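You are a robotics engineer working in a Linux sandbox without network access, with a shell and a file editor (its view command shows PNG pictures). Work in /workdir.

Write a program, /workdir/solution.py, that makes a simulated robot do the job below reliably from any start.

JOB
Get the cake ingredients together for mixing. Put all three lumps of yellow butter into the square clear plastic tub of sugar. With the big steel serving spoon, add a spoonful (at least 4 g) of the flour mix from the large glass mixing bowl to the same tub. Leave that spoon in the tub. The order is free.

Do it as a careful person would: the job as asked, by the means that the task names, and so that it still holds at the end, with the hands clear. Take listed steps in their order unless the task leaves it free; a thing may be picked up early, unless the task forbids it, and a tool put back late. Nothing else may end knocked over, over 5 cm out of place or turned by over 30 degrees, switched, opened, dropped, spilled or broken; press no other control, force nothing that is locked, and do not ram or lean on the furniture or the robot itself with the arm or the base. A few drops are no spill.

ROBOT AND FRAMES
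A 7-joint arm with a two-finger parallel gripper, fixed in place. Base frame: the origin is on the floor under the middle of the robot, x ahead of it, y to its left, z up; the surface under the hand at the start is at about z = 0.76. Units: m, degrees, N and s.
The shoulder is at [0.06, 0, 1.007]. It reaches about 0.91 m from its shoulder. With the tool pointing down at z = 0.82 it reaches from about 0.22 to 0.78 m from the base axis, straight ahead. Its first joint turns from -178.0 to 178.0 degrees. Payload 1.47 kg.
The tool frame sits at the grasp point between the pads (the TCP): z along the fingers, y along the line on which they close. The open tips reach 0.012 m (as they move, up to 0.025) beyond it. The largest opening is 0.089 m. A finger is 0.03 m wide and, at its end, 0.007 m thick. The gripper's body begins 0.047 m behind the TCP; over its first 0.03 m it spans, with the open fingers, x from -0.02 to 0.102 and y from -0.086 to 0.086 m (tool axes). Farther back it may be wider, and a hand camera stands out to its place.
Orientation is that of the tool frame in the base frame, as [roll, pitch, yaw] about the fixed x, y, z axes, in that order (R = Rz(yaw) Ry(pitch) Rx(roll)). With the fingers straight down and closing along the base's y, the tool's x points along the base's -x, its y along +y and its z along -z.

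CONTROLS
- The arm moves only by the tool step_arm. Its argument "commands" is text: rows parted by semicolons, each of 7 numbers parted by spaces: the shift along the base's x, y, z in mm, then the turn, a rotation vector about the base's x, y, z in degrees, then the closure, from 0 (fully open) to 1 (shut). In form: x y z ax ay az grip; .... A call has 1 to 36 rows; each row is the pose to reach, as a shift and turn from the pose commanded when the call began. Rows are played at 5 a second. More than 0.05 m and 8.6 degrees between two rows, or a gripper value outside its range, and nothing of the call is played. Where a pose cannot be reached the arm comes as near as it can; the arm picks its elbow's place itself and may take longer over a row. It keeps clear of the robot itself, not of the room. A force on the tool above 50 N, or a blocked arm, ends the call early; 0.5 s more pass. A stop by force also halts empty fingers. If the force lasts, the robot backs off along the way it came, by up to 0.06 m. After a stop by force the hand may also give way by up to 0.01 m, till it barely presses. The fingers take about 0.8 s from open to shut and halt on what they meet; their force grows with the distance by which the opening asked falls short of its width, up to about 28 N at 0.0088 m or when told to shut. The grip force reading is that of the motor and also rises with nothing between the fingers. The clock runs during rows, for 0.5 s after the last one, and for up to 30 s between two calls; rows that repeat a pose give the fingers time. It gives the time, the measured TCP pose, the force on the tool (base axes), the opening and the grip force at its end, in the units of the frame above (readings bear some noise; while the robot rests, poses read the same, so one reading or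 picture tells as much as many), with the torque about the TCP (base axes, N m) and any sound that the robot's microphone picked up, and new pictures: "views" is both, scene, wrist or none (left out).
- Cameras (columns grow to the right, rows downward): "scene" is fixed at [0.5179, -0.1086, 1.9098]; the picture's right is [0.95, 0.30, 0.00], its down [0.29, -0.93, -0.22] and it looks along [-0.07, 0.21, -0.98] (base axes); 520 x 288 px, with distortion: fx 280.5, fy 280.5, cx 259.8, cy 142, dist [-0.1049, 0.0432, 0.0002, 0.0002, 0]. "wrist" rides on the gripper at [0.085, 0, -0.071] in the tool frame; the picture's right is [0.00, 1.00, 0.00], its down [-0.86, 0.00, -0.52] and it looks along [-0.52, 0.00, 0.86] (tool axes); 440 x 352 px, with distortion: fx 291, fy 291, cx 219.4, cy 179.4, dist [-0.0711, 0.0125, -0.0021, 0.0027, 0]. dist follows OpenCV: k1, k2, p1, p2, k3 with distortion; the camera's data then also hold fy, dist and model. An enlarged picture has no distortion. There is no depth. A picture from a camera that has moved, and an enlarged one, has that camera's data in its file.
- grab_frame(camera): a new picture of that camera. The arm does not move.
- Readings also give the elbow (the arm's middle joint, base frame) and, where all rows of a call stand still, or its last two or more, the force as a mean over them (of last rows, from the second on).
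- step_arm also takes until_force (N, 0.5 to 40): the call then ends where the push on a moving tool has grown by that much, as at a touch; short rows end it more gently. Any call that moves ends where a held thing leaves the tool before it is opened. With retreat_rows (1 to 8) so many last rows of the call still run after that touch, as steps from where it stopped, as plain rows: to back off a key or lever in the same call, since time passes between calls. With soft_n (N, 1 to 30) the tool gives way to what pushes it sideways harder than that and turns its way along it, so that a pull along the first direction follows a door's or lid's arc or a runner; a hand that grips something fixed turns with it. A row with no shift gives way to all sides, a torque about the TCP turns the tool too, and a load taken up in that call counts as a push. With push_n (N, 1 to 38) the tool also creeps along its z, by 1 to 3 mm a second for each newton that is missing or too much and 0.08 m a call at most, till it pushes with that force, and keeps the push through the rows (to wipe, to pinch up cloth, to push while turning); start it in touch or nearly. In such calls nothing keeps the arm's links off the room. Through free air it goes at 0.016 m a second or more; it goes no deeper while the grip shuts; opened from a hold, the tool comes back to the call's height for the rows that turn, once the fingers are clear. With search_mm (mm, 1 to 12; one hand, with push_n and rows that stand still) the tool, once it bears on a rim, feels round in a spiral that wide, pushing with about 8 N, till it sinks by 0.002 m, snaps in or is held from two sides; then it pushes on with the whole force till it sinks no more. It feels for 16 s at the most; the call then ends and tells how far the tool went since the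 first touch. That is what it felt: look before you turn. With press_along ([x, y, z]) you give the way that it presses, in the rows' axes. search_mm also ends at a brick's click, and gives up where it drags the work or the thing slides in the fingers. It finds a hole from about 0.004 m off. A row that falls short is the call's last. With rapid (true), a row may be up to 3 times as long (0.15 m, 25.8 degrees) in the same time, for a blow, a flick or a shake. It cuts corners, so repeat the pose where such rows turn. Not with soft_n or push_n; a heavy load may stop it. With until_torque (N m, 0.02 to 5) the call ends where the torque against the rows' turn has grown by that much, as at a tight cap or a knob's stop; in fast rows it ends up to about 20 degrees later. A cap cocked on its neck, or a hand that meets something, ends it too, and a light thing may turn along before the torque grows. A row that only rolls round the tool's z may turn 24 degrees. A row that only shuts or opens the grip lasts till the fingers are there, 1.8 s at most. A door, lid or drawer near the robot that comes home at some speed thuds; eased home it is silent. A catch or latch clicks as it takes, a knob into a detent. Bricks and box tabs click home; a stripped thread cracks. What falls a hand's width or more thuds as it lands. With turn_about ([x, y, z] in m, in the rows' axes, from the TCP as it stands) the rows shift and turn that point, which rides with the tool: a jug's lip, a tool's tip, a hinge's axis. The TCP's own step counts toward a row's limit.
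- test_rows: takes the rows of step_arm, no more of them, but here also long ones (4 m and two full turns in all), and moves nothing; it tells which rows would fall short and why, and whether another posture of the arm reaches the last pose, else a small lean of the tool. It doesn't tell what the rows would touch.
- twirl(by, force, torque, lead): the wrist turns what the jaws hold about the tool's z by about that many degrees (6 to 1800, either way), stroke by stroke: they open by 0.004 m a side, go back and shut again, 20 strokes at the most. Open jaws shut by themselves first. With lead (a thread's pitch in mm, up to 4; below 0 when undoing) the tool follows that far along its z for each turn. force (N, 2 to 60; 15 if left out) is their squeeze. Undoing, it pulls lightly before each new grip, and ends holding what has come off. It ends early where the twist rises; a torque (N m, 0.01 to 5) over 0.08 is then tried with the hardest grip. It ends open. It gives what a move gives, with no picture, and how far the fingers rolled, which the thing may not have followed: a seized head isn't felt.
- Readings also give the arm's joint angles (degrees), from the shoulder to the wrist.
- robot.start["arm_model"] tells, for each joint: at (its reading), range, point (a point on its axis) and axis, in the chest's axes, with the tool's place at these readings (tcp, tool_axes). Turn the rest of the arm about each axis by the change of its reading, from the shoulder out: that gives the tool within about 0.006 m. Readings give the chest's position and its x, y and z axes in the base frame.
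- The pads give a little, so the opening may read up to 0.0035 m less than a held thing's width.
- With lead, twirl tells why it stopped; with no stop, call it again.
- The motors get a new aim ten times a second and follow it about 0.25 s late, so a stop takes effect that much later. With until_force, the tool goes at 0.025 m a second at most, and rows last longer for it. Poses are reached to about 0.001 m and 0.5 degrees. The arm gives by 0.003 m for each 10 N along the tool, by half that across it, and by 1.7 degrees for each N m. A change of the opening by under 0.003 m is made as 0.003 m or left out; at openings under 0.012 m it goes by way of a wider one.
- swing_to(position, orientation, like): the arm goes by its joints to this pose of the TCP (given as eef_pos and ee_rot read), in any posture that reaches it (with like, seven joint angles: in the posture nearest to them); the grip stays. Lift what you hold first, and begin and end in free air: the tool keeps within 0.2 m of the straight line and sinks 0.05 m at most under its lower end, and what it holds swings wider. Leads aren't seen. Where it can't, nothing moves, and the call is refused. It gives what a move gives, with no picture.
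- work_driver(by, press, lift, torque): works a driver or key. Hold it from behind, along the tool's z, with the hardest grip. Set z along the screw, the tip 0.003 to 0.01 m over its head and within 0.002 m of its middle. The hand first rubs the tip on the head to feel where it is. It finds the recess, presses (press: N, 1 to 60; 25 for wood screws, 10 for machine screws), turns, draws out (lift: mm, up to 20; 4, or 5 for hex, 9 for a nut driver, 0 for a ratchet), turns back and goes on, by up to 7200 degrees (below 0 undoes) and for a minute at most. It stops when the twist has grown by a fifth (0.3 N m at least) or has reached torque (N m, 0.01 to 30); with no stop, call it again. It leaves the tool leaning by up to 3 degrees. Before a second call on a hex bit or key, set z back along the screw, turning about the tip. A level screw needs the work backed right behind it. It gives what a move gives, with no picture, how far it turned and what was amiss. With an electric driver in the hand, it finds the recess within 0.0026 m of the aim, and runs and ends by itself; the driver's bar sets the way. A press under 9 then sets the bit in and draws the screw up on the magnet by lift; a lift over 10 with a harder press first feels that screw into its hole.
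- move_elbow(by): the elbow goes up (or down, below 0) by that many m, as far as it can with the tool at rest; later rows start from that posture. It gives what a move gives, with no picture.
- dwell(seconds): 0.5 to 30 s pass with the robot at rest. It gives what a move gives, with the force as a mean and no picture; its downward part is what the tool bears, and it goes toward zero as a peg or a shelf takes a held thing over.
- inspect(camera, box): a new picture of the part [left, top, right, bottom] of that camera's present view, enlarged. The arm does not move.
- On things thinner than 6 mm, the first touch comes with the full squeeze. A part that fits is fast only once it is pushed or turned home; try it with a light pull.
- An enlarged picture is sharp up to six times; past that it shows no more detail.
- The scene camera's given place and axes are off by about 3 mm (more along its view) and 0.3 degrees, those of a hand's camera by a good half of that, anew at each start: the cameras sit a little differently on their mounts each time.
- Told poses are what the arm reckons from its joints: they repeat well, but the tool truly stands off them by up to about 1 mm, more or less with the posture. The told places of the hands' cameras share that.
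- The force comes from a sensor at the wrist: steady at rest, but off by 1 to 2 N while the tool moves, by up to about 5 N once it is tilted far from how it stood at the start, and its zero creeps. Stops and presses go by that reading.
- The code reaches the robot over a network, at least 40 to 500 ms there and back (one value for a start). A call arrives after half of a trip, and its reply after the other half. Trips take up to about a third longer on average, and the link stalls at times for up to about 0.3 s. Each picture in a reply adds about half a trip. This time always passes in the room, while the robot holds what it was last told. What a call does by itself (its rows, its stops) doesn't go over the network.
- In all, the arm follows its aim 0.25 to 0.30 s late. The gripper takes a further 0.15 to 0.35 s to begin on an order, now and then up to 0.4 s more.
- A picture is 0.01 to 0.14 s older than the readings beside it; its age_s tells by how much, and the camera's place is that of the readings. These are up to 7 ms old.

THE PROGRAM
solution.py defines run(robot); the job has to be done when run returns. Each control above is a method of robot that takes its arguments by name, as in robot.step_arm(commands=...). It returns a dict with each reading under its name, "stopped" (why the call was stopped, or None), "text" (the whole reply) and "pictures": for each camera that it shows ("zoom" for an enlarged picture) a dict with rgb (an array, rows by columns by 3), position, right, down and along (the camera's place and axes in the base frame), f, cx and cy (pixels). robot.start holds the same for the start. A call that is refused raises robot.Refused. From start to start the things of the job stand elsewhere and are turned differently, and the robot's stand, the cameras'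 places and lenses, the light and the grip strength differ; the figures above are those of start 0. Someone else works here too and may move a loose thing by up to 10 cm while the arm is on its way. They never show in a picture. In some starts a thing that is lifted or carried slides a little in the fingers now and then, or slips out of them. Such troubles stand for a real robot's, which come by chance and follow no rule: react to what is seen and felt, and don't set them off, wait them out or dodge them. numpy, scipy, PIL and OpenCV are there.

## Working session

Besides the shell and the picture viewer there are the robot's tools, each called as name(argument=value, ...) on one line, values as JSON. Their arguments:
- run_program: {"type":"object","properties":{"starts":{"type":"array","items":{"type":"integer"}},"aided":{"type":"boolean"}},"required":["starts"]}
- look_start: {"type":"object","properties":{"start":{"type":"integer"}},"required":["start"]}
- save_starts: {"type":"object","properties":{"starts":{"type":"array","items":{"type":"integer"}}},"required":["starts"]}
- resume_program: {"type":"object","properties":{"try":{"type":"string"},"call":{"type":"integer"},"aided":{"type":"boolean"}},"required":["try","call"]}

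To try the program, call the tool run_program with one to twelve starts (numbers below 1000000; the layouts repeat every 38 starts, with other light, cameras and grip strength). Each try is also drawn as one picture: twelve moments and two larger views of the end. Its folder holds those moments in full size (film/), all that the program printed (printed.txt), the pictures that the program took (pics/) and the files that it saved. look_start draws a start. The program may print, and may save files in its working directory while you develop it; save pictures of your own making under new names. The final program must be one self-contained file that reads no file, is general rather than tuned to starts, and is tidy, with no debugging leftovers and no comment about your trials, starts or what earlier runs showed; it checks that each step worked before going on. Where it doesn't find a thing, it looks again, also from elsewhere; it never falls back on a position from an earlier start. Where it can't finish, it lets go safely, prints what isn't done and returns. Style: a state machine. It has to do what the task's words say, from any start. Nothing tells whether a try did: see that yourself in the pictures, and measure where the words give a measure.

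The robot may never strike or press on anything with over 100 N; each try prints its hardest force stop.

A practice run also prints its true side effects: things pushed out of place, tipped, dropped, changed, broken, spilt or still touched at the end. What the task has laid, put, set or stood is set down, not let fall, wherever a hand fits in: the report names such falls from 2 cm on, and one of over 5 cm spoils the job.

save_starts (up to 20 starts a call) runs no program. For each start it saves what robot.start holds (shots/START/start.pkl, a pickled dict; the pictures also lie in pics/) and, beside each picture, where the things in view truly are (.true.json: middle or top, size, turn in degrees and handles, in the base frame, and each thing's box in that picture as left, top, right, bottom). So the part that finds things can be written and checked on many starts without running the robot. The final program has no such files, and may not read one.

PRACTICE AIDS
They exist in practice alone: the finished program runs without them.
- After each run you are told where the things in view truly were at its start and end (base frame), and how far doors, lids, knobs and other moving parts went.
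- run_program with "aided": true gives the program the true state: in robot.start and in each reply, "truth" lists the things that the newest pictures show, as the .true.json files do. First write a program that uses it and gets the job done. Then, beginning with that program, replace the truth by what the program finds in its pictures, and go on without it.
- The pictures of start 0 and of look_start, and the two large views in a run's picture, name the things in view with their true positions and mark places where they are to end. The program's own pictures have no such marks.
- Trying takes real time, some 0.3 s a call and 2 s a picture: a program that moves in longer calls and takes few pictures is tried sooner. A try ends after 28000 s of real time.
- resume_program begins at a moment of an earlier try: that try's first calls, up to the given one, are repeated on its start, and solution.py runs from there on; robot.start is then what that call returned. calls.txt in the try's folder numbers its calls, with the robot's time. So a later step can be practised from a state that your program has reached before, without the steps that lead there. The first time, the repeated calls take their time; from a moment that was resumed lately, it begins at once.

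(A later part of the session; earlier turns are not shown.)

```bash
cd /workdir; cat src/b_arm.py; cat tmp/t_hold.py; cat tmp/pre.py
```

```text
# ---------------------------------------------------------------- the arm


class Kinematics:
    """The arm's model, used to tell which poses are in comfortable reach."""

    STRETCHED = 34.0  # least angle of the elbow that leaves some reach in hand

    def __init__(self, start):
        model, chest = start["arm_model"], np.array(start["chest axes"])
        self.points = np.array(start["chest position"]) + np.array(model["point"]) @ chest
        self.axes = normalised(np.array(model["axis"]) @ chest)
        self.at = np.array(model["at"])
        self.tcp = np.array(start["eef_pos"])
        self.tool = Rotation.from_euler("xyz", start["ee_rot"], degrees=True).as_matrix()
        self.low, self.high = (np.array(model["range"]) + [12, -12]).T
        self.low[3] = self.STRETCHED
        self.shoulder = self.points[0]

    def azimuth(self, point):
        return bearing(point - self.shoulder)

    def forward(self, angles):
        """The TCP, the tool's axes, and the point and the axis of each joint."""
        turn, shift, points, axes = np.eye(3), np.zeros(3), [], []
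        steps = Rotation.from_rotvec(self.axes * np.radians(angles - self.at)[:, None]).as_matrix()
        for point, axis, step in zip(self.points, self.axes, steps):
            points.append(turn @ point + shift)
            axes.append(turn @ axis)
            shift, turn = shift + turn @ (point - step @ point), turn @ step
        return turn @ self.tcp + shift, turn @ self.tool, np.array(points), np.array(axes)

    def solve(self, pose):
        """Joint angles for the pose with the elbow up, or None."""
        azimuth, goal = self.azimuth(pose.p), pose.axes
        angles = np.clip([azimuth, 25, 0, 90, 0, 60, wrap(azimuth - pose.heading)], self.low, self.high)
        for _ in range(40):
            tcp, tool, points, axes = self.forward(angles)
            error = np.r_[pose.p - tcp, 0.2 * Rotation.from_matrix(goal @ tool.T).as_rotvec()]
            if np.linalg.norm(error) < 0.001:
                return angles
            jacobian = np.hstack([np.cross(axes, tcp - points), 0.2 * axes]).T
            free = np.array([1, 1, 0.1, 1, 1, 1, 1.0])
            step = free * (jacobian.T @ np.linalg.solve(jacobian * free @ jacobian.T + 2e-4 * np.eye(6), error))
            step = np.degrees(step)
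            angles = np.clip(angles + step * min(1.0, 25 / np.abs(step).max()), self.low, self.high)
        return None

    def reaches(self, *poses):
        return all(self.solve(pose) is not None for pose in poses)

    def forearm(self, pose):
        """Points from the elbow to the wrist, for a pose that is in reach."""
        points = self.forward(self.solve(pose))[2]
        return np.linspace(points[3], points[5], 20)

    def raised(self, pose, z):
        """The pose at this height or above, drawn in toward the shoulder as far as the reach demands."""
        high = replace(pose, p=at_height(pose.p, max(z, pose.p[2])))
        for inward in np.arange(0, 0.2, 0.015):
            drawn = high.shifted(-inward * toward(self.azimuth(pose.p)))
            if self.reaches(drawn):
                return drawn
        return high

    def ascent(self, pose, z):
        """Poses that lead from this one up to the height, as straight as the reach allows."""
        return [self.raised(pose, one) for one in (*np.arange(pose.p[2] + 0.05, z - 0.01, 0.05), z)]

    def hidden(self, angles, eye, targets):
        """Which of the targets the arm hides from an eye."""
        tcp, tool, points, _ = self.forward(angles)
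        chain = [points[0] - 0.27 * UP, points[0], points[2], points[3], points[5], points[6], tcp - 0.06 * tool[:, 2]]
        radii = (0.075, 0.09, 0.075, 0.085, 0.06, 0.052)
        balls = np.vstack([np.linspace(a, b, 10) for a, b in zip(chain, chain[1:])]) - eye
        rays = normalised(targets - eye)
        off_ray = (balls**2).sum(-1) - (rays @ balls.T) ** 2
        return (off_ray < np.repeat(radii, 10) ** 2).any(-1)


def closure(gap):
    return min(max(1 - gap / OPENING, 0.0), 1.0)


class Arm:
    """Moves the tool along smooth paths and keeps the newest readings."""

    ROW_TIME = 0.2
    MOST_ROWS = 36
    LEAST_STEP = 0.0032  # of the jaws

    def __init__(self, robot):
        self.robot = robot
        self.model = Kinematics(robot.start)
        self.asked = OPENING
        self.reading = robot.start
        self.aim = self.measured()

    def measured(self):
        turn = Rotation.from_euler("xyz", self.reading["ee_rot"], degrees=True)
        return np.array(self.reading["eef_pos"], float), turn.as_matrix()

    @property
    def pose(self):
        return Pose.of(*self.aim)

    @property
    def angles(self):
        return np.array(self.reading["joint angles"])

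    @property
    def gap(self):
        return self.reading["finger_gap"]

    @property
    def squeeze(self):
        return self.reading["grasp_force"]

    @property
    def leant(self):
        """Whether a link of the arm touched something in the last move."""
        return "leant on" in self.reading["text"]

    @property
    def flipped(self):
        """Whether the wrist has turned over, to the side where it cannot bend far enough to point the tool down."""
        return abs(self.angles[4]) > 90 and self.angles[5] < 0

    def look(self, camera):
        picture = self.robot.grab_frame(camera=camera)["pictures"][camera]
        return View({**picture, "cy": picture["cy"] - CAMERA_RISE} if camera == "wrist" else picture)

    def look_past_fingers(self):
        """A wrist picture without the fingers: its middle is taken with open jaws, and its sides with shut ones."""
        parts = []
        for gap in sorted((OPENING, 0.0), key=lambda one: abs(one - self.asked)):
            self.set_gap(gap)
            view = self.look("wrist")
            aside = np.abs(np.arange(view.size[0]) - view.matrix[0, 2])[:, None] / view.f
            parts.append(view.rgb * (aside < 0.37 if gap else aside > 0.32))
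        view.rgb = np.maximum(*parts)
        return view

    def enlarge(self, camera, view, target, radius):
        """An enlarged picture of what lies within the radius of the target, or None if it is out of view."""
        half = radius * view.f / np.linalg.norm(target - view.eye)
        middle = view.project(target)
        if not view.contains(middle):
            return None
        box = np.clip([middle - half, middle + half], 0, view.size).round().astype(int).ravel().tolist()
        return View(self.robot.inspect(camera=camera, box=box)["pictures"]["zoom"])

    def play(self, rows, **options):
        """Run rows of (position, axes); returns whether the last one was reached."""
        position, axes = self.aim
        steps = [(*(1000 * (p - position)), *Rotation.from_matrix(r @ axes.T).as_rotvec(degrees=True)) for p, r in rows]
        text = "; ".join(" ".join(f"{value:.3f}" for value in (*step, closure(self.asked))) for step in steps)
        self.reading = self.robot.step_arm(commands=text, **options)
        position, axes = self.measured()
        miss = np.linalg.norm(position - rows[-1][0])
        twist = np.degrees(Rotation.from_matrix(axes @ rows[-1][1].T).magnitude())
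        arrived = not self.reading["stopped"] and miss < 0.004 and twist < 2
        self.aim = rows[-1] if arrived else (position, axes)
        if "left the tool" in (self.reading["stopped"] or ""):
            raise Trouble("the held thing slipped")
        return arrived

    def rows_along(self, poses, speed, turn_rate):
        """Rows that follow straight legs between the poses, starting and ending gently."""
        knots = np.array([[*pose.p, pose.heading, pose.lean] for pose in [self.pose, *poses]])
        knots[:, 3] = np.unwrap(knots[:, 3], period=360)
        legs = np.diff(knots, axis=0)
        spans = np.maximum(np.linalg.norm(legs[:, :3], axis=1) / speed, np.hypot(legs[:, 3], legs[:, 4]) / turn_rate)
        clock = np.r_[0, np.cumsum(spans + 1e-6)]
        count = int(np.ceil(clock[-1] / self.ROW_TIME)) + 2
        pace = np.minimum(np.minimum(np.arange(1, count + 1), np.arange(count, 0, -1)), 3)
        times = clock[-1] * np.cumsum(pace) / pace.sum()
        values = np.column_stack([np.interp(times, clock, column) for column in knots.T])
        return [(row[:3], Pose(row[:3], *row[3:]).axes) for row in values]

    def play_all(self, rows, **options):
        return all(self.play(rows[first:first + self.MOST_ROWS], **options)
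                   for first in range(0, len(rows), self.MOST_ROWS))

    def move(self, *poses, speed=0.2, turn_rate=38.0):
        rows = self.rows_along(poses, speed, turn_rate)
        if not self.play_all(rows + rows[-1:]):
            raise Trouble(f"the arm did not reach its pose ({self.reading['stopped'] or 'it fell short'})")

    def feel(self, *poses, force):
        """Move slowly through the poses; returns False if a touch ended the move first."""
        return self.play_all(self.rows_along(poses, 0.04, 20.0), until_force=force)

    def travel(self, pose, height=TRAVEL):
        """Go up, round the shoulder to above the pose, and down to it; the wrist turns the way that it has room."""
        if self.flipped:
            self.move(*self.model.ascent(self.pose, FREE_AIR))
            self.restore_posture()
        up, down = self.model.ascent(self.pose, height), self.model.ascent(pose, height)[::-1]
        polar = []
        for end, turned in ((up[-1], -self.angles[6]), (down[0], 0.0)):
            azimuth = self.model.azimuth(end.p)
            polar.append([azimuth, level_gap(end.p, self.model.shoulder), end.p[2],
                          turned + wrap(end.heading - azimuth - turned), end.lean])
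        arc = [Pose(at_height(self.model.shoulder + radius * toward(azimuth), z), azimuth + turn, lean)
               for azimuth, radius, z, turn, lean in np.linspace(*polar, 9)[1:-1]]
        self.move(*up, *(self.model.raised(one, TABLE) for one in arc), *down, pose)

    def rise(self, height):
        """Go straight up by this much, or by as much of it as is in reach."""
        for pose in (self.pose.shifted(share * height * UP) for share in (1, 0.6, 0.3)):
            if self.model.reaches(pose):
                return self.move(pose, speed=0.08)

    def restore_posture(self):
        """In free air, swing back an elbow that has drifted aside or a flipped wrist; the tool ends where it was."""
        angles = self.model.solve(self.pose)
        if (abs(self.angles[2]) > 20 or self.flipped) and angles is not None:
            turn = Rotation.from_matrix(self.aim[1]).as_euler("xyz", degrees=True)
            self.reading = self.robot.swing_to(
                position=self.aim[0].tolist(), orientation=turn.tolist(), like=angles.tolist())
            self.aim = self.measured()

    def rest(self, seconds):
        self.reading = self.robot.dwell(seconds=seconds)

    def ask_gap(self, gap):
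        """Have the jaws go to this opening along with the next move."""
        self.asked = float(np.clip(gap, 0, OPENING))

    def set_gap(self, *gaps):
        """Take the jaws to these openings, one after the other, with the arm at rest."""
        self.ask_gap(gaps[-1])
        self.reading = self.robot.step_arm(commands="; ".join(f"0 0 0 0 0 0 {closure(gap):.4f}" for gap in gaps))
        if self.reading["stopped"]:
            self.aim = self.measured()

    def close_gently(self, width):
        """Close on a soft thing that is no wider than this, until the jaws hold it firmly without crushing it.

        The jaws make no small step, and they hunt between a light touch and a firm hold. So each new opening is
        reached in one stride from where they stand clear: finely spaced ones up to the touch, then the hold.
        """
        self.set_gap(width)
        clear = width + self.LEAST_STEP
        for _ in range(90):
            if FIRM <= self.squeeze <= CRUSHING:
                return
            if self.asked < 0.022:
                break
            if self.squeeze < TOUCH:
                clear, gap = self.asked + self.LEAST_STEP, self.asked - 0.0005
            else:
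                gap = self.asked - (IDEAL - self.squeeze) / BUTTER_STIFFNESS
            self.set_gap(clear, gap)
            if self.reading["stopped"]:
                self.set_gap(gap)
        raise Trouble("the fingers found nothing to hold")


exec(open('/workdir/tmp/holdset.py').read())
exec(open('/workdir/tmp/t_load.py').read().split('for r in')[0].split('import re')[1])
from multiprocessing import Pool
S=holdset('0[23]*')+holdset('066*')
S=[s for s in S if s['state'] in ('scoop','level_spoon','carry_spoon')]
for f in ('068_start5/pics/022','069_start0/pics/022'):
    v=View(loadpic(f'runs/{f}_wrist.png')); S.append(dict(file='/workdir/runs/'+f,view=v,pose=pose_of(v),pitch=99,centre=np.zeros(3),state=''))
def scores(view,pose,hold):
    logs=np.log(view.smooth(0.8)+0.1)
    across,along=(np.linalg.norm(cv2.Sobel(logs,-1,*order),axis=-1)/8 for order in ((1,0),(0,1)))
    upright=np.tanh((across-along)/0.03)
    rows,stations=np.arange(0,170,2),np.arange(0.12,0,-0.002)
    pitches=np.arange(-8,45.); out=[]
    for pitch in pitches:
        spoon=replace(hold,pitch=pitch).spoon(pose); sides=[]
        for side in (-1,1):
            edge=view.project(spoon.point(stations,side*Spoon.half_width(stations)))
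            columns=np.interp(rows,edge[:,1],edge[:,0])
            at=columns+np.arange(-14,15)[:,None]
            sides.append(ndimage.map_coordinates(upright,np.broadcast_arrays(rows,at),order=1).mean(-1))
        out.append(ndimage.maximum_filter1d(np.minimum(ndimage.maximum_filter1d(sides[0],3),ndimage.maximum_filter1d(sides[1],3)),1).max())
    return pitches,np.array(out)
def one(i):
    s=S[i]; t=time.process_time(); s['view'].matrix[1,2]-=1.8
    p,sc=scores(s['view'],s['pose'],SpoonHold(6.0))
    return sc.max(),p[sc.argmax()],p[sc>0.8*sc.max()].max() if sc.max()>0 else 0,time.process_time()-t
if __name__=='__main__':
    with Pool(2) as p: R=p.map(one,range(len(S)))
    for c in (1,2):
        e=np.array([r[c]-s['pitch'] for r,s in zip(R,S) if s['pitch']<45]); print(len(e),np.percentile(e,[0,5,25,50,75,95,100]),R[0][3])
    print(np.percentile([r[0] for r,s in zip(R,S) if s['pitch']<45],[0,1,5,25,50]))
    for r,s in zip(R,S):
        if s['pitch']>22 or abs(r[2]-s['pitch'])>12 or r[0]<0.4: print(s['file'][14:38],s['state'],s['pitch'],r[1],r[2],'%.2f'%r[0])
import sys; sys.path.insert(0,'/workdir')
from dev import *
import time
exec(''.join(open(f).read() for f in sorted(glob.glob('/workdir/src/[a-e]_*.py'))))
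np.set_printoptions(precision=3,suppress=True,linewidth=180)
def view_of(d):
    v=View.__new__(View); v.__dict__.update(d['view']); v.rgb=v.rgb.astype(np.float32)/255; return v
DATA={int(f.split('start')[1].split('/')[0]):pickle.load(open(f,'rb')) for f in sorted(glob.glob('/workdir/runs/0*/data.pkl'))}
DATA={k:d for k,d in DATA.items() if 'tub1' in d}
def tr(d,n): return [t for t in d['truth'] if n in t['name']]
def bgr(v): return np.ascontiguousarray((v.rgb[...,::-1]*255).astype(np.uint8))
```

```bash
cd /workdir; cat src/c_view.py; sed -n 150,313p src/d_find.py
```

```text
# ---------------------------------------------------------------- seeing


class View:
    """A picture together with its camera."""

    def __init__(self, picture):
        self.rgb = picture["rgb"].astype(np.float32) / 255
        self.size = np.array(self.rgb.shape[1::-1])
        self.eye = np.array(picture["position"], float)
        self.axes = np.column_stack([picture["right"], picture["down"], picture["along"]])
        self.f = picture["f"]
        self.matrix = np.array([[self.f, 0, picture["cx"]], [0, picture.get("fy", self.f), picture["cy"]], [0, 0, 1]])
        self.dist = np.array(picture.get("dist", np.zeros(5)), float)

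    def project(self, points):
        local = (points - self.eye) @ self.axes
        depth = np.maximum(local[..., 2], 1e-3)
        x, y = np.clip(local[..., 0] / depth, -1.5, 1.5), np.clip(local[..., 1] / depth, -1.5, 1.5)
        k1, k2, p1, p2, k3 = self.dist
        r2 = x * x + y * y
        gain = 1 + r2 * (k1 + r2 * (k2 + r2 * k3))
        bent = np.stack([x * gain + 2 * p1 * x * y + p2 * (r2 + 2 * x * x),
                         y * gain + 2 * p2 * x * y + p1 * (r2 + 2 * y * y)], -1)
        return bent * np.diag(self.matrix)[:2] + self.matrix[:2, 2]

    def rays(self, pixels):
        flat = cv2.undistortPoints(np.reshape(pixels, (-1, 1, 2)).astype(float), self.matrix, self.dist)[:, 0]
        return normalised(np.column_stack([flat, np.ones(len(flat))]) @ self.axes.T)

    def at_level(self, pixel, z):
        ray = self.rays(pixel)[0]
        return self.eye + ray * (z - self.eye[2]) / min(ray[2], -1e-3)

    def contains(self, pixels, border=0):
        return ((pixels >= border) & (pixels <= self.size - 1 - border)).all(-1)

    def sample(self, image, points, outside=0.0):
        """Values of a one-channel image, of this picture's size, where it shows the points."""
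        pixels = self.project(points)
        flat = pixels.reshape(-1, 2).T[::-1]
        return ndimage.map_coordinates(image, flat, np.float32, order=1, cval=outside).reshape(pixels.shape[:-1])

    def cover(self, *bodies):
        """A mask of what these bodies, each given as points, take up in the picture."""
        mask = np.zeros(self.rgb.shape[:2], np.float32)
        for points in bodies:
            cv2.fillConvexPoly(mask, cv2.convexHull(self.project(points).astype(np.int32)), 1.0)
        return mask

    def smooth(self, sigma=0.8):
        return cv2.GaussianBlur(self.rgb, (0, 0), sigma)


class Plan:
    """A square, level map round a centre, on to which pictures are laid."""

    def __init__(self, centre, radius, step):
        self.step = step
        ticks = np.arange(-round(radius / step), round(radius / step) + 1) * step
        x, y = np.meshgrid(ticks, ticks)
        self.points = at_height(centre, 0) + np.stack([x, y, np.zeros_like(x)], -1)

    def lay(self, view, image, z):
        pixels = view.project(self.points + z * UP).astype(np.float32)
        return cv2.remap(image.astype(np.float32), pixels, None, cv2.INTER_LINEAR)

    def mean_over(self, image, offsets):
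        """For each place, the mean of the map at these offsets from it."""
        cells = np.round(offsets[:, :2] / self.step).astype(int)
        half = np.abs(cells).max()
        kernel = np.zeros((2 * half + 1, 2 * half + 1), np.float32)
        np.add.at(kernel, (cells[:, 1] + half, cells[:, 0] + half), 1 / len(cells))
        return cv2.filter2D(image.astype(np.float32), -1, kernel, borderType=cv2.BORDER_CONSTANT)

    def peaks(self, score, spacing, least):
        """Row and column of the local maxima within reach, the highest first."""
        top = (score == ndimage.maximum_filter(score, int(2 * spacing / self.step))) & (score > least)
        top &= np.linalg.norm(self.points, axis=-1) < REACH
        return sorted(map(tuple, np.argwhere(top)), key=lambda cell: -score[cell])


def disc(radius):
    return cv2.getStructuringElement(cv2.MORPH_ELLIPSE, (2 * int(round(radius)) + 1,) * 2)


def rings(*radii):
    return np.vstack([radius * toward(np.arange(0, 360, 6)) for radius in radii])


def ramp(values, low, high):
    return np.clip((values - low) / (high - low), 0, 1).astype(np.float32)


def edges(rgb):
    """For each colour, by what share it changes from one pixel to the next."""
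    logs = np.log(rgb + 0.1)
    return np.hypot(cv2.Sobel(logs, -1, 1, 0), cv2.Sobel(logs, -1, 0, 1)) / 8


def climb(score, first, steps):
    """The values near the first ones that give the highest score, and that score."""
    simplex = np.vstack([np.zeros(len(first)), np.eye(len(first))])
    fit = minimize(lambda x: -score(first + x * steps), simplex[0], method="Nelder-Mead",
                   options={"initial_simplex": simplex, "xatol": 0.05, "fatol": 0.002})
    return first + fit.x * steps, -fit.fun


def hue(rgb):
    """From 0 for red to 1 for yellow; neither shade nor sheen changes it."""
    red, green, blue = np.moveaxis(rgb, -1, 0)
    return (green - blue) / np.maximum(red - blue, 0.02)


def wood_mask(rgb):
    red, blue, tone = rgb[..., 0], rgb[..., 2], hue(rgb)
    return (red - blue > 0.13 * red + 0.02) & (tone > 0.1) & (tone < 0.62) & (red > 0.2)


def wood_median(rgb, values, usual):
    """The median of some values over the wood in a picture, which tells the picture's colour cast."""
    wood = wood_mask(rgb) & (rgb[..., 0] < 0.98)
    return np.median(values[wood]) if wood.mean() > 0.02 else usual


def cooled(rgb):
    """The picture without a warm cast, as far as both its wood and its brightest things show one."""
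    wood = np.array([wood_median(rgb, rgb[..., channel], usual) for channel, usual in enumerate(WOOD)]) / WOOD
    white = np.percentile(rgb, 99, axis=(0, 1)) + 0.01
    return rgb * np.maximum(np.minimum(wood[0] / wood, (white[0] / white) ** 2), 1)


def yellowness(rgb):
    """How much yellower than the wood a pixel is: about 0.12 for butter, also where it is overexposed."""
    red, green, blue = np.moveaxis(rgb, -1, 0)
    table = wood_median(rgb, hue(rgb), 0.36)
    pale = ((red > 0.92 * green) & (red > blue)) * ramp(blue / (green + 0.01), 0.3, 0.45)
    blown = ramp(np.minimum(red, green), 0.93, 0.98) * ramp(green - blue, 0.0, 0.04)
    return np.maximum(pale * (green - blue - table * (red - blue)) / (red + 0.1), 0.13 * blown).astype(np.float32)


def glare(rgb):
    """Near 1 where a pixel is so bright that it has no colour left but the picture's cast."""
    return ramp(rgb.min(-1), 0.66, 0.82)


def butter_mask(rgb):
    return (yellowness(rgb) > 0.05) | (glare(rgb) > 0.5)


def greyness(rgb):
    """Near 1 for flour, sugar and steel; near 0 for wood and for dark or coloured things."""
    spread = (rgb.max(-1) - rgb.min(-1)) / (rgb.max(-1) + 0.02)
    return ramp(spread, 0.45, 0.25) * ramp(rgb.max(-1), 0.2, 0.3)


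    blue = np.log(rgb[..., 2] + 0.1)

    def share(values, band):
        on, out = (values + rings(BOWL_RADIUS + side * band) for side in (-1, 1))
        step = view.sample(blue, on, np.nan) - view.sample(blue, out, np.nan)
        return np.mean(np.nan_to_num(np.tanh(step / 0.15))) - ((values[2] - BOWL_RIM) / 0.03) ** 2

    plan = Plan(near, radius + 0.12, 0.002)
    laid = plan.lay(view, np.clip(blue, -1.2, 0), BOWL_RIM)
    scores = plan.mean_over(laid, rings(BOWL_RADIUS - 0.003)) - plan.mean_over(laid, rings(BOWL_RADIUS + 0.003))
    within = np.linalg.norm((plan.points - near)[..., :2], axis=-1) < radius
    starts = [at_height(plan.points[cell], BOWL_RIM) for cell in plan.peaks(scores * within, 0.006, 0.0)[:15]]
    rough = max(starts + [at_height(near, BOWL_RIM)], key=lambda values: share(values, 0.003))
    values, score = climb(lambda values: share(values, 0.002), rough, np.full(3, 0.002))
    return at_height(values, BOWL_RIM), score


class Handle:
    """Tells how well the outline of the spoon's handle fits a picture.

    Steel may be paler or darker than its background. So within the outline the colour is to differ in any way from
    the colour farther out, and just outside the outline it is not.
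    """

    def __init__(self, view):
        self.view = view
        self.colours = np.log(view.smooth(0.6) + 0.1)
        stations = np.arange(-0.035, 0.111, 0.005)
        sides = Spoon.local(stations, np.outer([-1, 1], Spoon.half_width(stations))).reshape(-1, 3)
        round_end = toward(np.arange(-50, 51, 5))
        edge = np.vstack([sides, Spoon.local(Spoon.END - 0.008) + 0.008 * round_end])
        outward = np.vstack([np.sign(sides) * [0, 1, 0], round_end])
        self.probes = edge + np.multiply.outer((-0.0025, -0.0008, 0.0012, 0.0035), outward)

    def match(self, spoon, shifts=np.zeros(3)):
        """One value for each shift of the spoon."""
        pixels = self.view.project(shifts[..., None, None, :] + spoon.centre + self.probes @ spoon.axes.T)
        colours = cv2.remap(self.colours, np.float32(pixels).reshape(-1, *pixels.shape[-2:]), None, cv2.INTER_LINEAR,
                            borderValue=(np.nan,) * 3).reshape(*pixels.shape[:-1], 3)
        unlike = np.tanh(np.linalg.norm(colours[..., :-1, :, :] - colours[..., -1:, :, :], axis=-1) / 0.28)
        return np.nan_to_num(unlike[..., :-1, :].mean(-2) - unlike[..., -1, :]).mean(-1)


def find_spoon(views, bowl):
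    """The likeliest spoon that has its head in the flour and its handle on the bowl's rim, and how well it fits.

    The first picture shows the whole bowl. It takes more of them, from other places, to tell how steep the spoon is.
    """
    handles, radius = [Handle(view) for view in views], BOWL_RADIUS - 0.006

    def resting(values):
        on_rim, heading, station, floor, lift = values
        return Spoon.resting(bowl + lift * UP, radius, floor, heading, radius * toward(on_rim - heading)[1], station)

    def fit(values):
        spoon = resting(values)
        unusual = np.array([(values[2] - 0.06) / 0.4, (values[3] - SUGAR) / 0.15, values[4] / 0.015])
        return np.mean([handle.match(spoon) for handle in handles]) - unusual @ unusual

    lines, offsets = [], np.arange(-0.06, 0.061, 0.0015)
    for heading, station in grid(range(0, 360, 2), (0.07, 0.04, 0.0)):
        spoon = resting((heading, heading, station, SUGAR, 0))
        scores = handles[0].match(spoon, np.outer(offsets, toward(heading + 90)))
        lines.append((scores.max(), heading + np.degrees(np.arcsin(offsets[scores.argmax()] / radius)), heading))
    starts = [max(grid([on_rim], [heading], np.arange(-0.036, 0.1, 0.004), TABLE + np.arange(0.006, 0.05, 0.01), [0]),
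                  key=fit) for _, on_rim, heading in sorted(lines)[-8:]]
    steps = np.array([1.0, 2.0, 0.004, 0.005, 0.002])
    values, _ = max((climb(fit, start, steps) for start in starts), key=lambda climbed: climbed[1])
    values, score = climb(fit, values, steps)
    return resting(values), score


def find_load(view, pose, hold, least=0.52):
    """How the spoon, which may have slid from this hold, sits in the fingers; None if it carries no flour.

    Between the fingers the head mirrors the shaded foot of a heap, as a dark band that has the bright neck on one
    side and the pale heap on the other.
    """
    shade = np.log(view.smooth(0.7).max(-1) + 0.05)
    across = np.arange(-0.004, 0.0041, 0.001)[:, None, None] + np.array([[-0.002], [0], [0.002]])

    def darkening(guess):
        neck, band, heap = (
            view.sample(shade, guess.spoon(pose).point(np.arange(*stations, 0.002), across), np.nan).mean((1, 2))
            for stations in ((-0.046, -0.028), (-0.056, -0.05), (-0.08, -0.072)))
        return np.where(heap - band > 0.2, neck - band, 0).max()

    best = max(map(SpoonHold, np.arange(hold.pitch - 9, 38, 0.5)), key=darkening)
    return best if darkening(best) > least else None


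def shows_handle(view, tub, heading):
    """Whether a strip as wide as the handle, and unlike what lies on both sides, stands out of the tub this way."""
    stations = np.arange(0.06, 0.116, 0.004)
    half = Spoon.half_width(stations)
    across = np.vstack([np.outer([-0.7, 0, 0.7], half), half + 0.003, -half - 0.003])
    guesses = grid(heading + np.arange(-24, 25, 6), np.arange(-0.03, 0.031, 0.002), (0.01, 0.03, 0.05))
    spoons = [Spoon.resting(tub.centre, 0.064, SUGAR + 0.01, *guess) for guess in guesses]
    points = np.array([spoon.point(stations, across) for spoon in spoons])
    channels = np.log(view.smooth(0.7) + 0.1).transpose(2, 0, 1)
    colours = np.stack([view.sample(channel, points, np.nan) for channel in channels], -1)
    from_sides = np.linalg.norm(colours[:, :3, None] - colours[:, None, 3:], axis=-1).mean(1).min(1)
    between_sides = np.linalg.norm(colours[:, 3] - colours[:, 4], axis=-1)
    return np.nan_to_num(np.tanh((from_sides - 0.5 * between_sides) / 0.25)).mean(-1).max() > 0.6


def shows_lump_gone(view, lump):
    """Whether the picture shows anything but butter or deep shade where the lump should be, upright or on its side."""
    rgb = view.smooth()
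    shade = rgb[..., 0] < 0.8 * wood_median(rgb, rgb[..., 0], WOOD[0])
    core = at_height(lump.centre, TABLE + 0.018) + [0.5, 0.5, 0.3] * (lump.surface() - lump.centre)
    return view.sample((butter_mask(rgb) | shade).astype(np.float32), core, 1.0).mean() < 0.7


def butter_in(view, tub):
    """Places on the tub's floor that the picture shows covered with butter, one for each 0.25 square cm."""
    places = tub.spot(0, 0, SUGAR + 0.028) + grid(*[np.arange(-0.07, 0.071, 0.005)] * 2, [0])
    places = places[tub.outside_wall(places) < 0.004]
    return places[view.sample(yellowness(view.smooth(1.5)), places) > 0.06]


def clutter(view, but_for=None):
    """Where the picture shows anything but smooth wood and the one given lump, with a margin."""
    rgb = view.smooth()
    taken = (~wood_mask(rgb) | (edges(rgb).max(-1) > 0.07) | (yellowness(rgb) > 0.06)).astype(np.uint8)
    margin = 0.005 * view.f / (view.eye[2] - TABLE)
    if but_for is not None:
        outline = cv2.convexHull(view.project(but_for.surface()).astype(np.int32))
        cv2.fillConvexPoly(taken, outline, 0)
        cv2.polylines(taken, [outline], True, 0, int(2 * margin) + 4)
    return cv2.dilate(cv2.morphologyEx(taken, cv2.MORPH_CLOSE, disc(2 * margin)), disc(margin)).astype(np.float32)


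def raised_points(view, shade, others):
    """Points on what stands above the table: each pixel is put at the height where the other pictures match it."""
    pixels = np.dstack(np.meshgrid(*(np.arange(0, size, 2) for size in view.size)))
    rays = view.rays(pixels).reshape(*pixels.shape[:2], 3)
    rays /= np.maximum(-rays[..., 2:], 0.1)
    heights, costs = np.arange(0, 0.268, 0.005), []
    for height in heights:
        places = view.eye + rays * (view.eye[2] - TABLE - height)
        seen = [cv2.remap(image, other.project(places).astype(np.float32), None, cv2.INTER_LINEAR,
                          borderValue=(np.nan,) * 3) for other, image in others]
        unlike = np.minimum(np.abs(seen - shade[::2, ::2]).mean(-1), 0.3)
        total, weight = (cv2.GaussianBlur(np.float32(part).mean(0), (0, 0), 2.0)
                         for part in (np.nan_to_num(unlike), np.isfinite(unlike)))
        costs.append(np.where(weight > 0.8, total / (weight + 1e-6), np.nan))
    best = heights[np.nan_to_num(costs, nan=1.0).argmin(0)]
    lower = np.where(heights[:, None, None] < 0.6 * best, costs, 1.0).min(0)
    sure = ndimage.binary_opening((best > 0.03) & (best < 0.258) & (lower > 1.3 * np.fmin.reduce(costs) + 0.008))
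    return (view.eye + rays * (view.eye[2] - TABLE - best[..., None]))[sure]


def find_relief(views, lump):
    """From pictures taken side by side, points within what stands round a lump, from above its top to the table."""
    shades = [(view, np.log(view.smooth(1.0) + 0.15)) for view in views]
    clouds = [raised_points(*one, [other for other in shades if other is not one]) for one in shades]
    tops = np.vstack([cloud[KDTree(np.vstack(clouds[:k] + clouds[k + 1:])).query(cloud)[0] < 0.006]
                      for k, cloud in enumerate(clouds)])
    tops = tops[np.min([view.sample(clutter(view, lump), tops, 1.0) for view in views], axis=0) > 0.5]
    columns = tops + np.linspace(-1, 0.1, 40)[:, None, None] * np.outer(tops[:, 2] - TABLE, UP)
    return 0.004 * np.unique(np.round(columns.reshape(-1, 3) / 0.004), axis=0)
```

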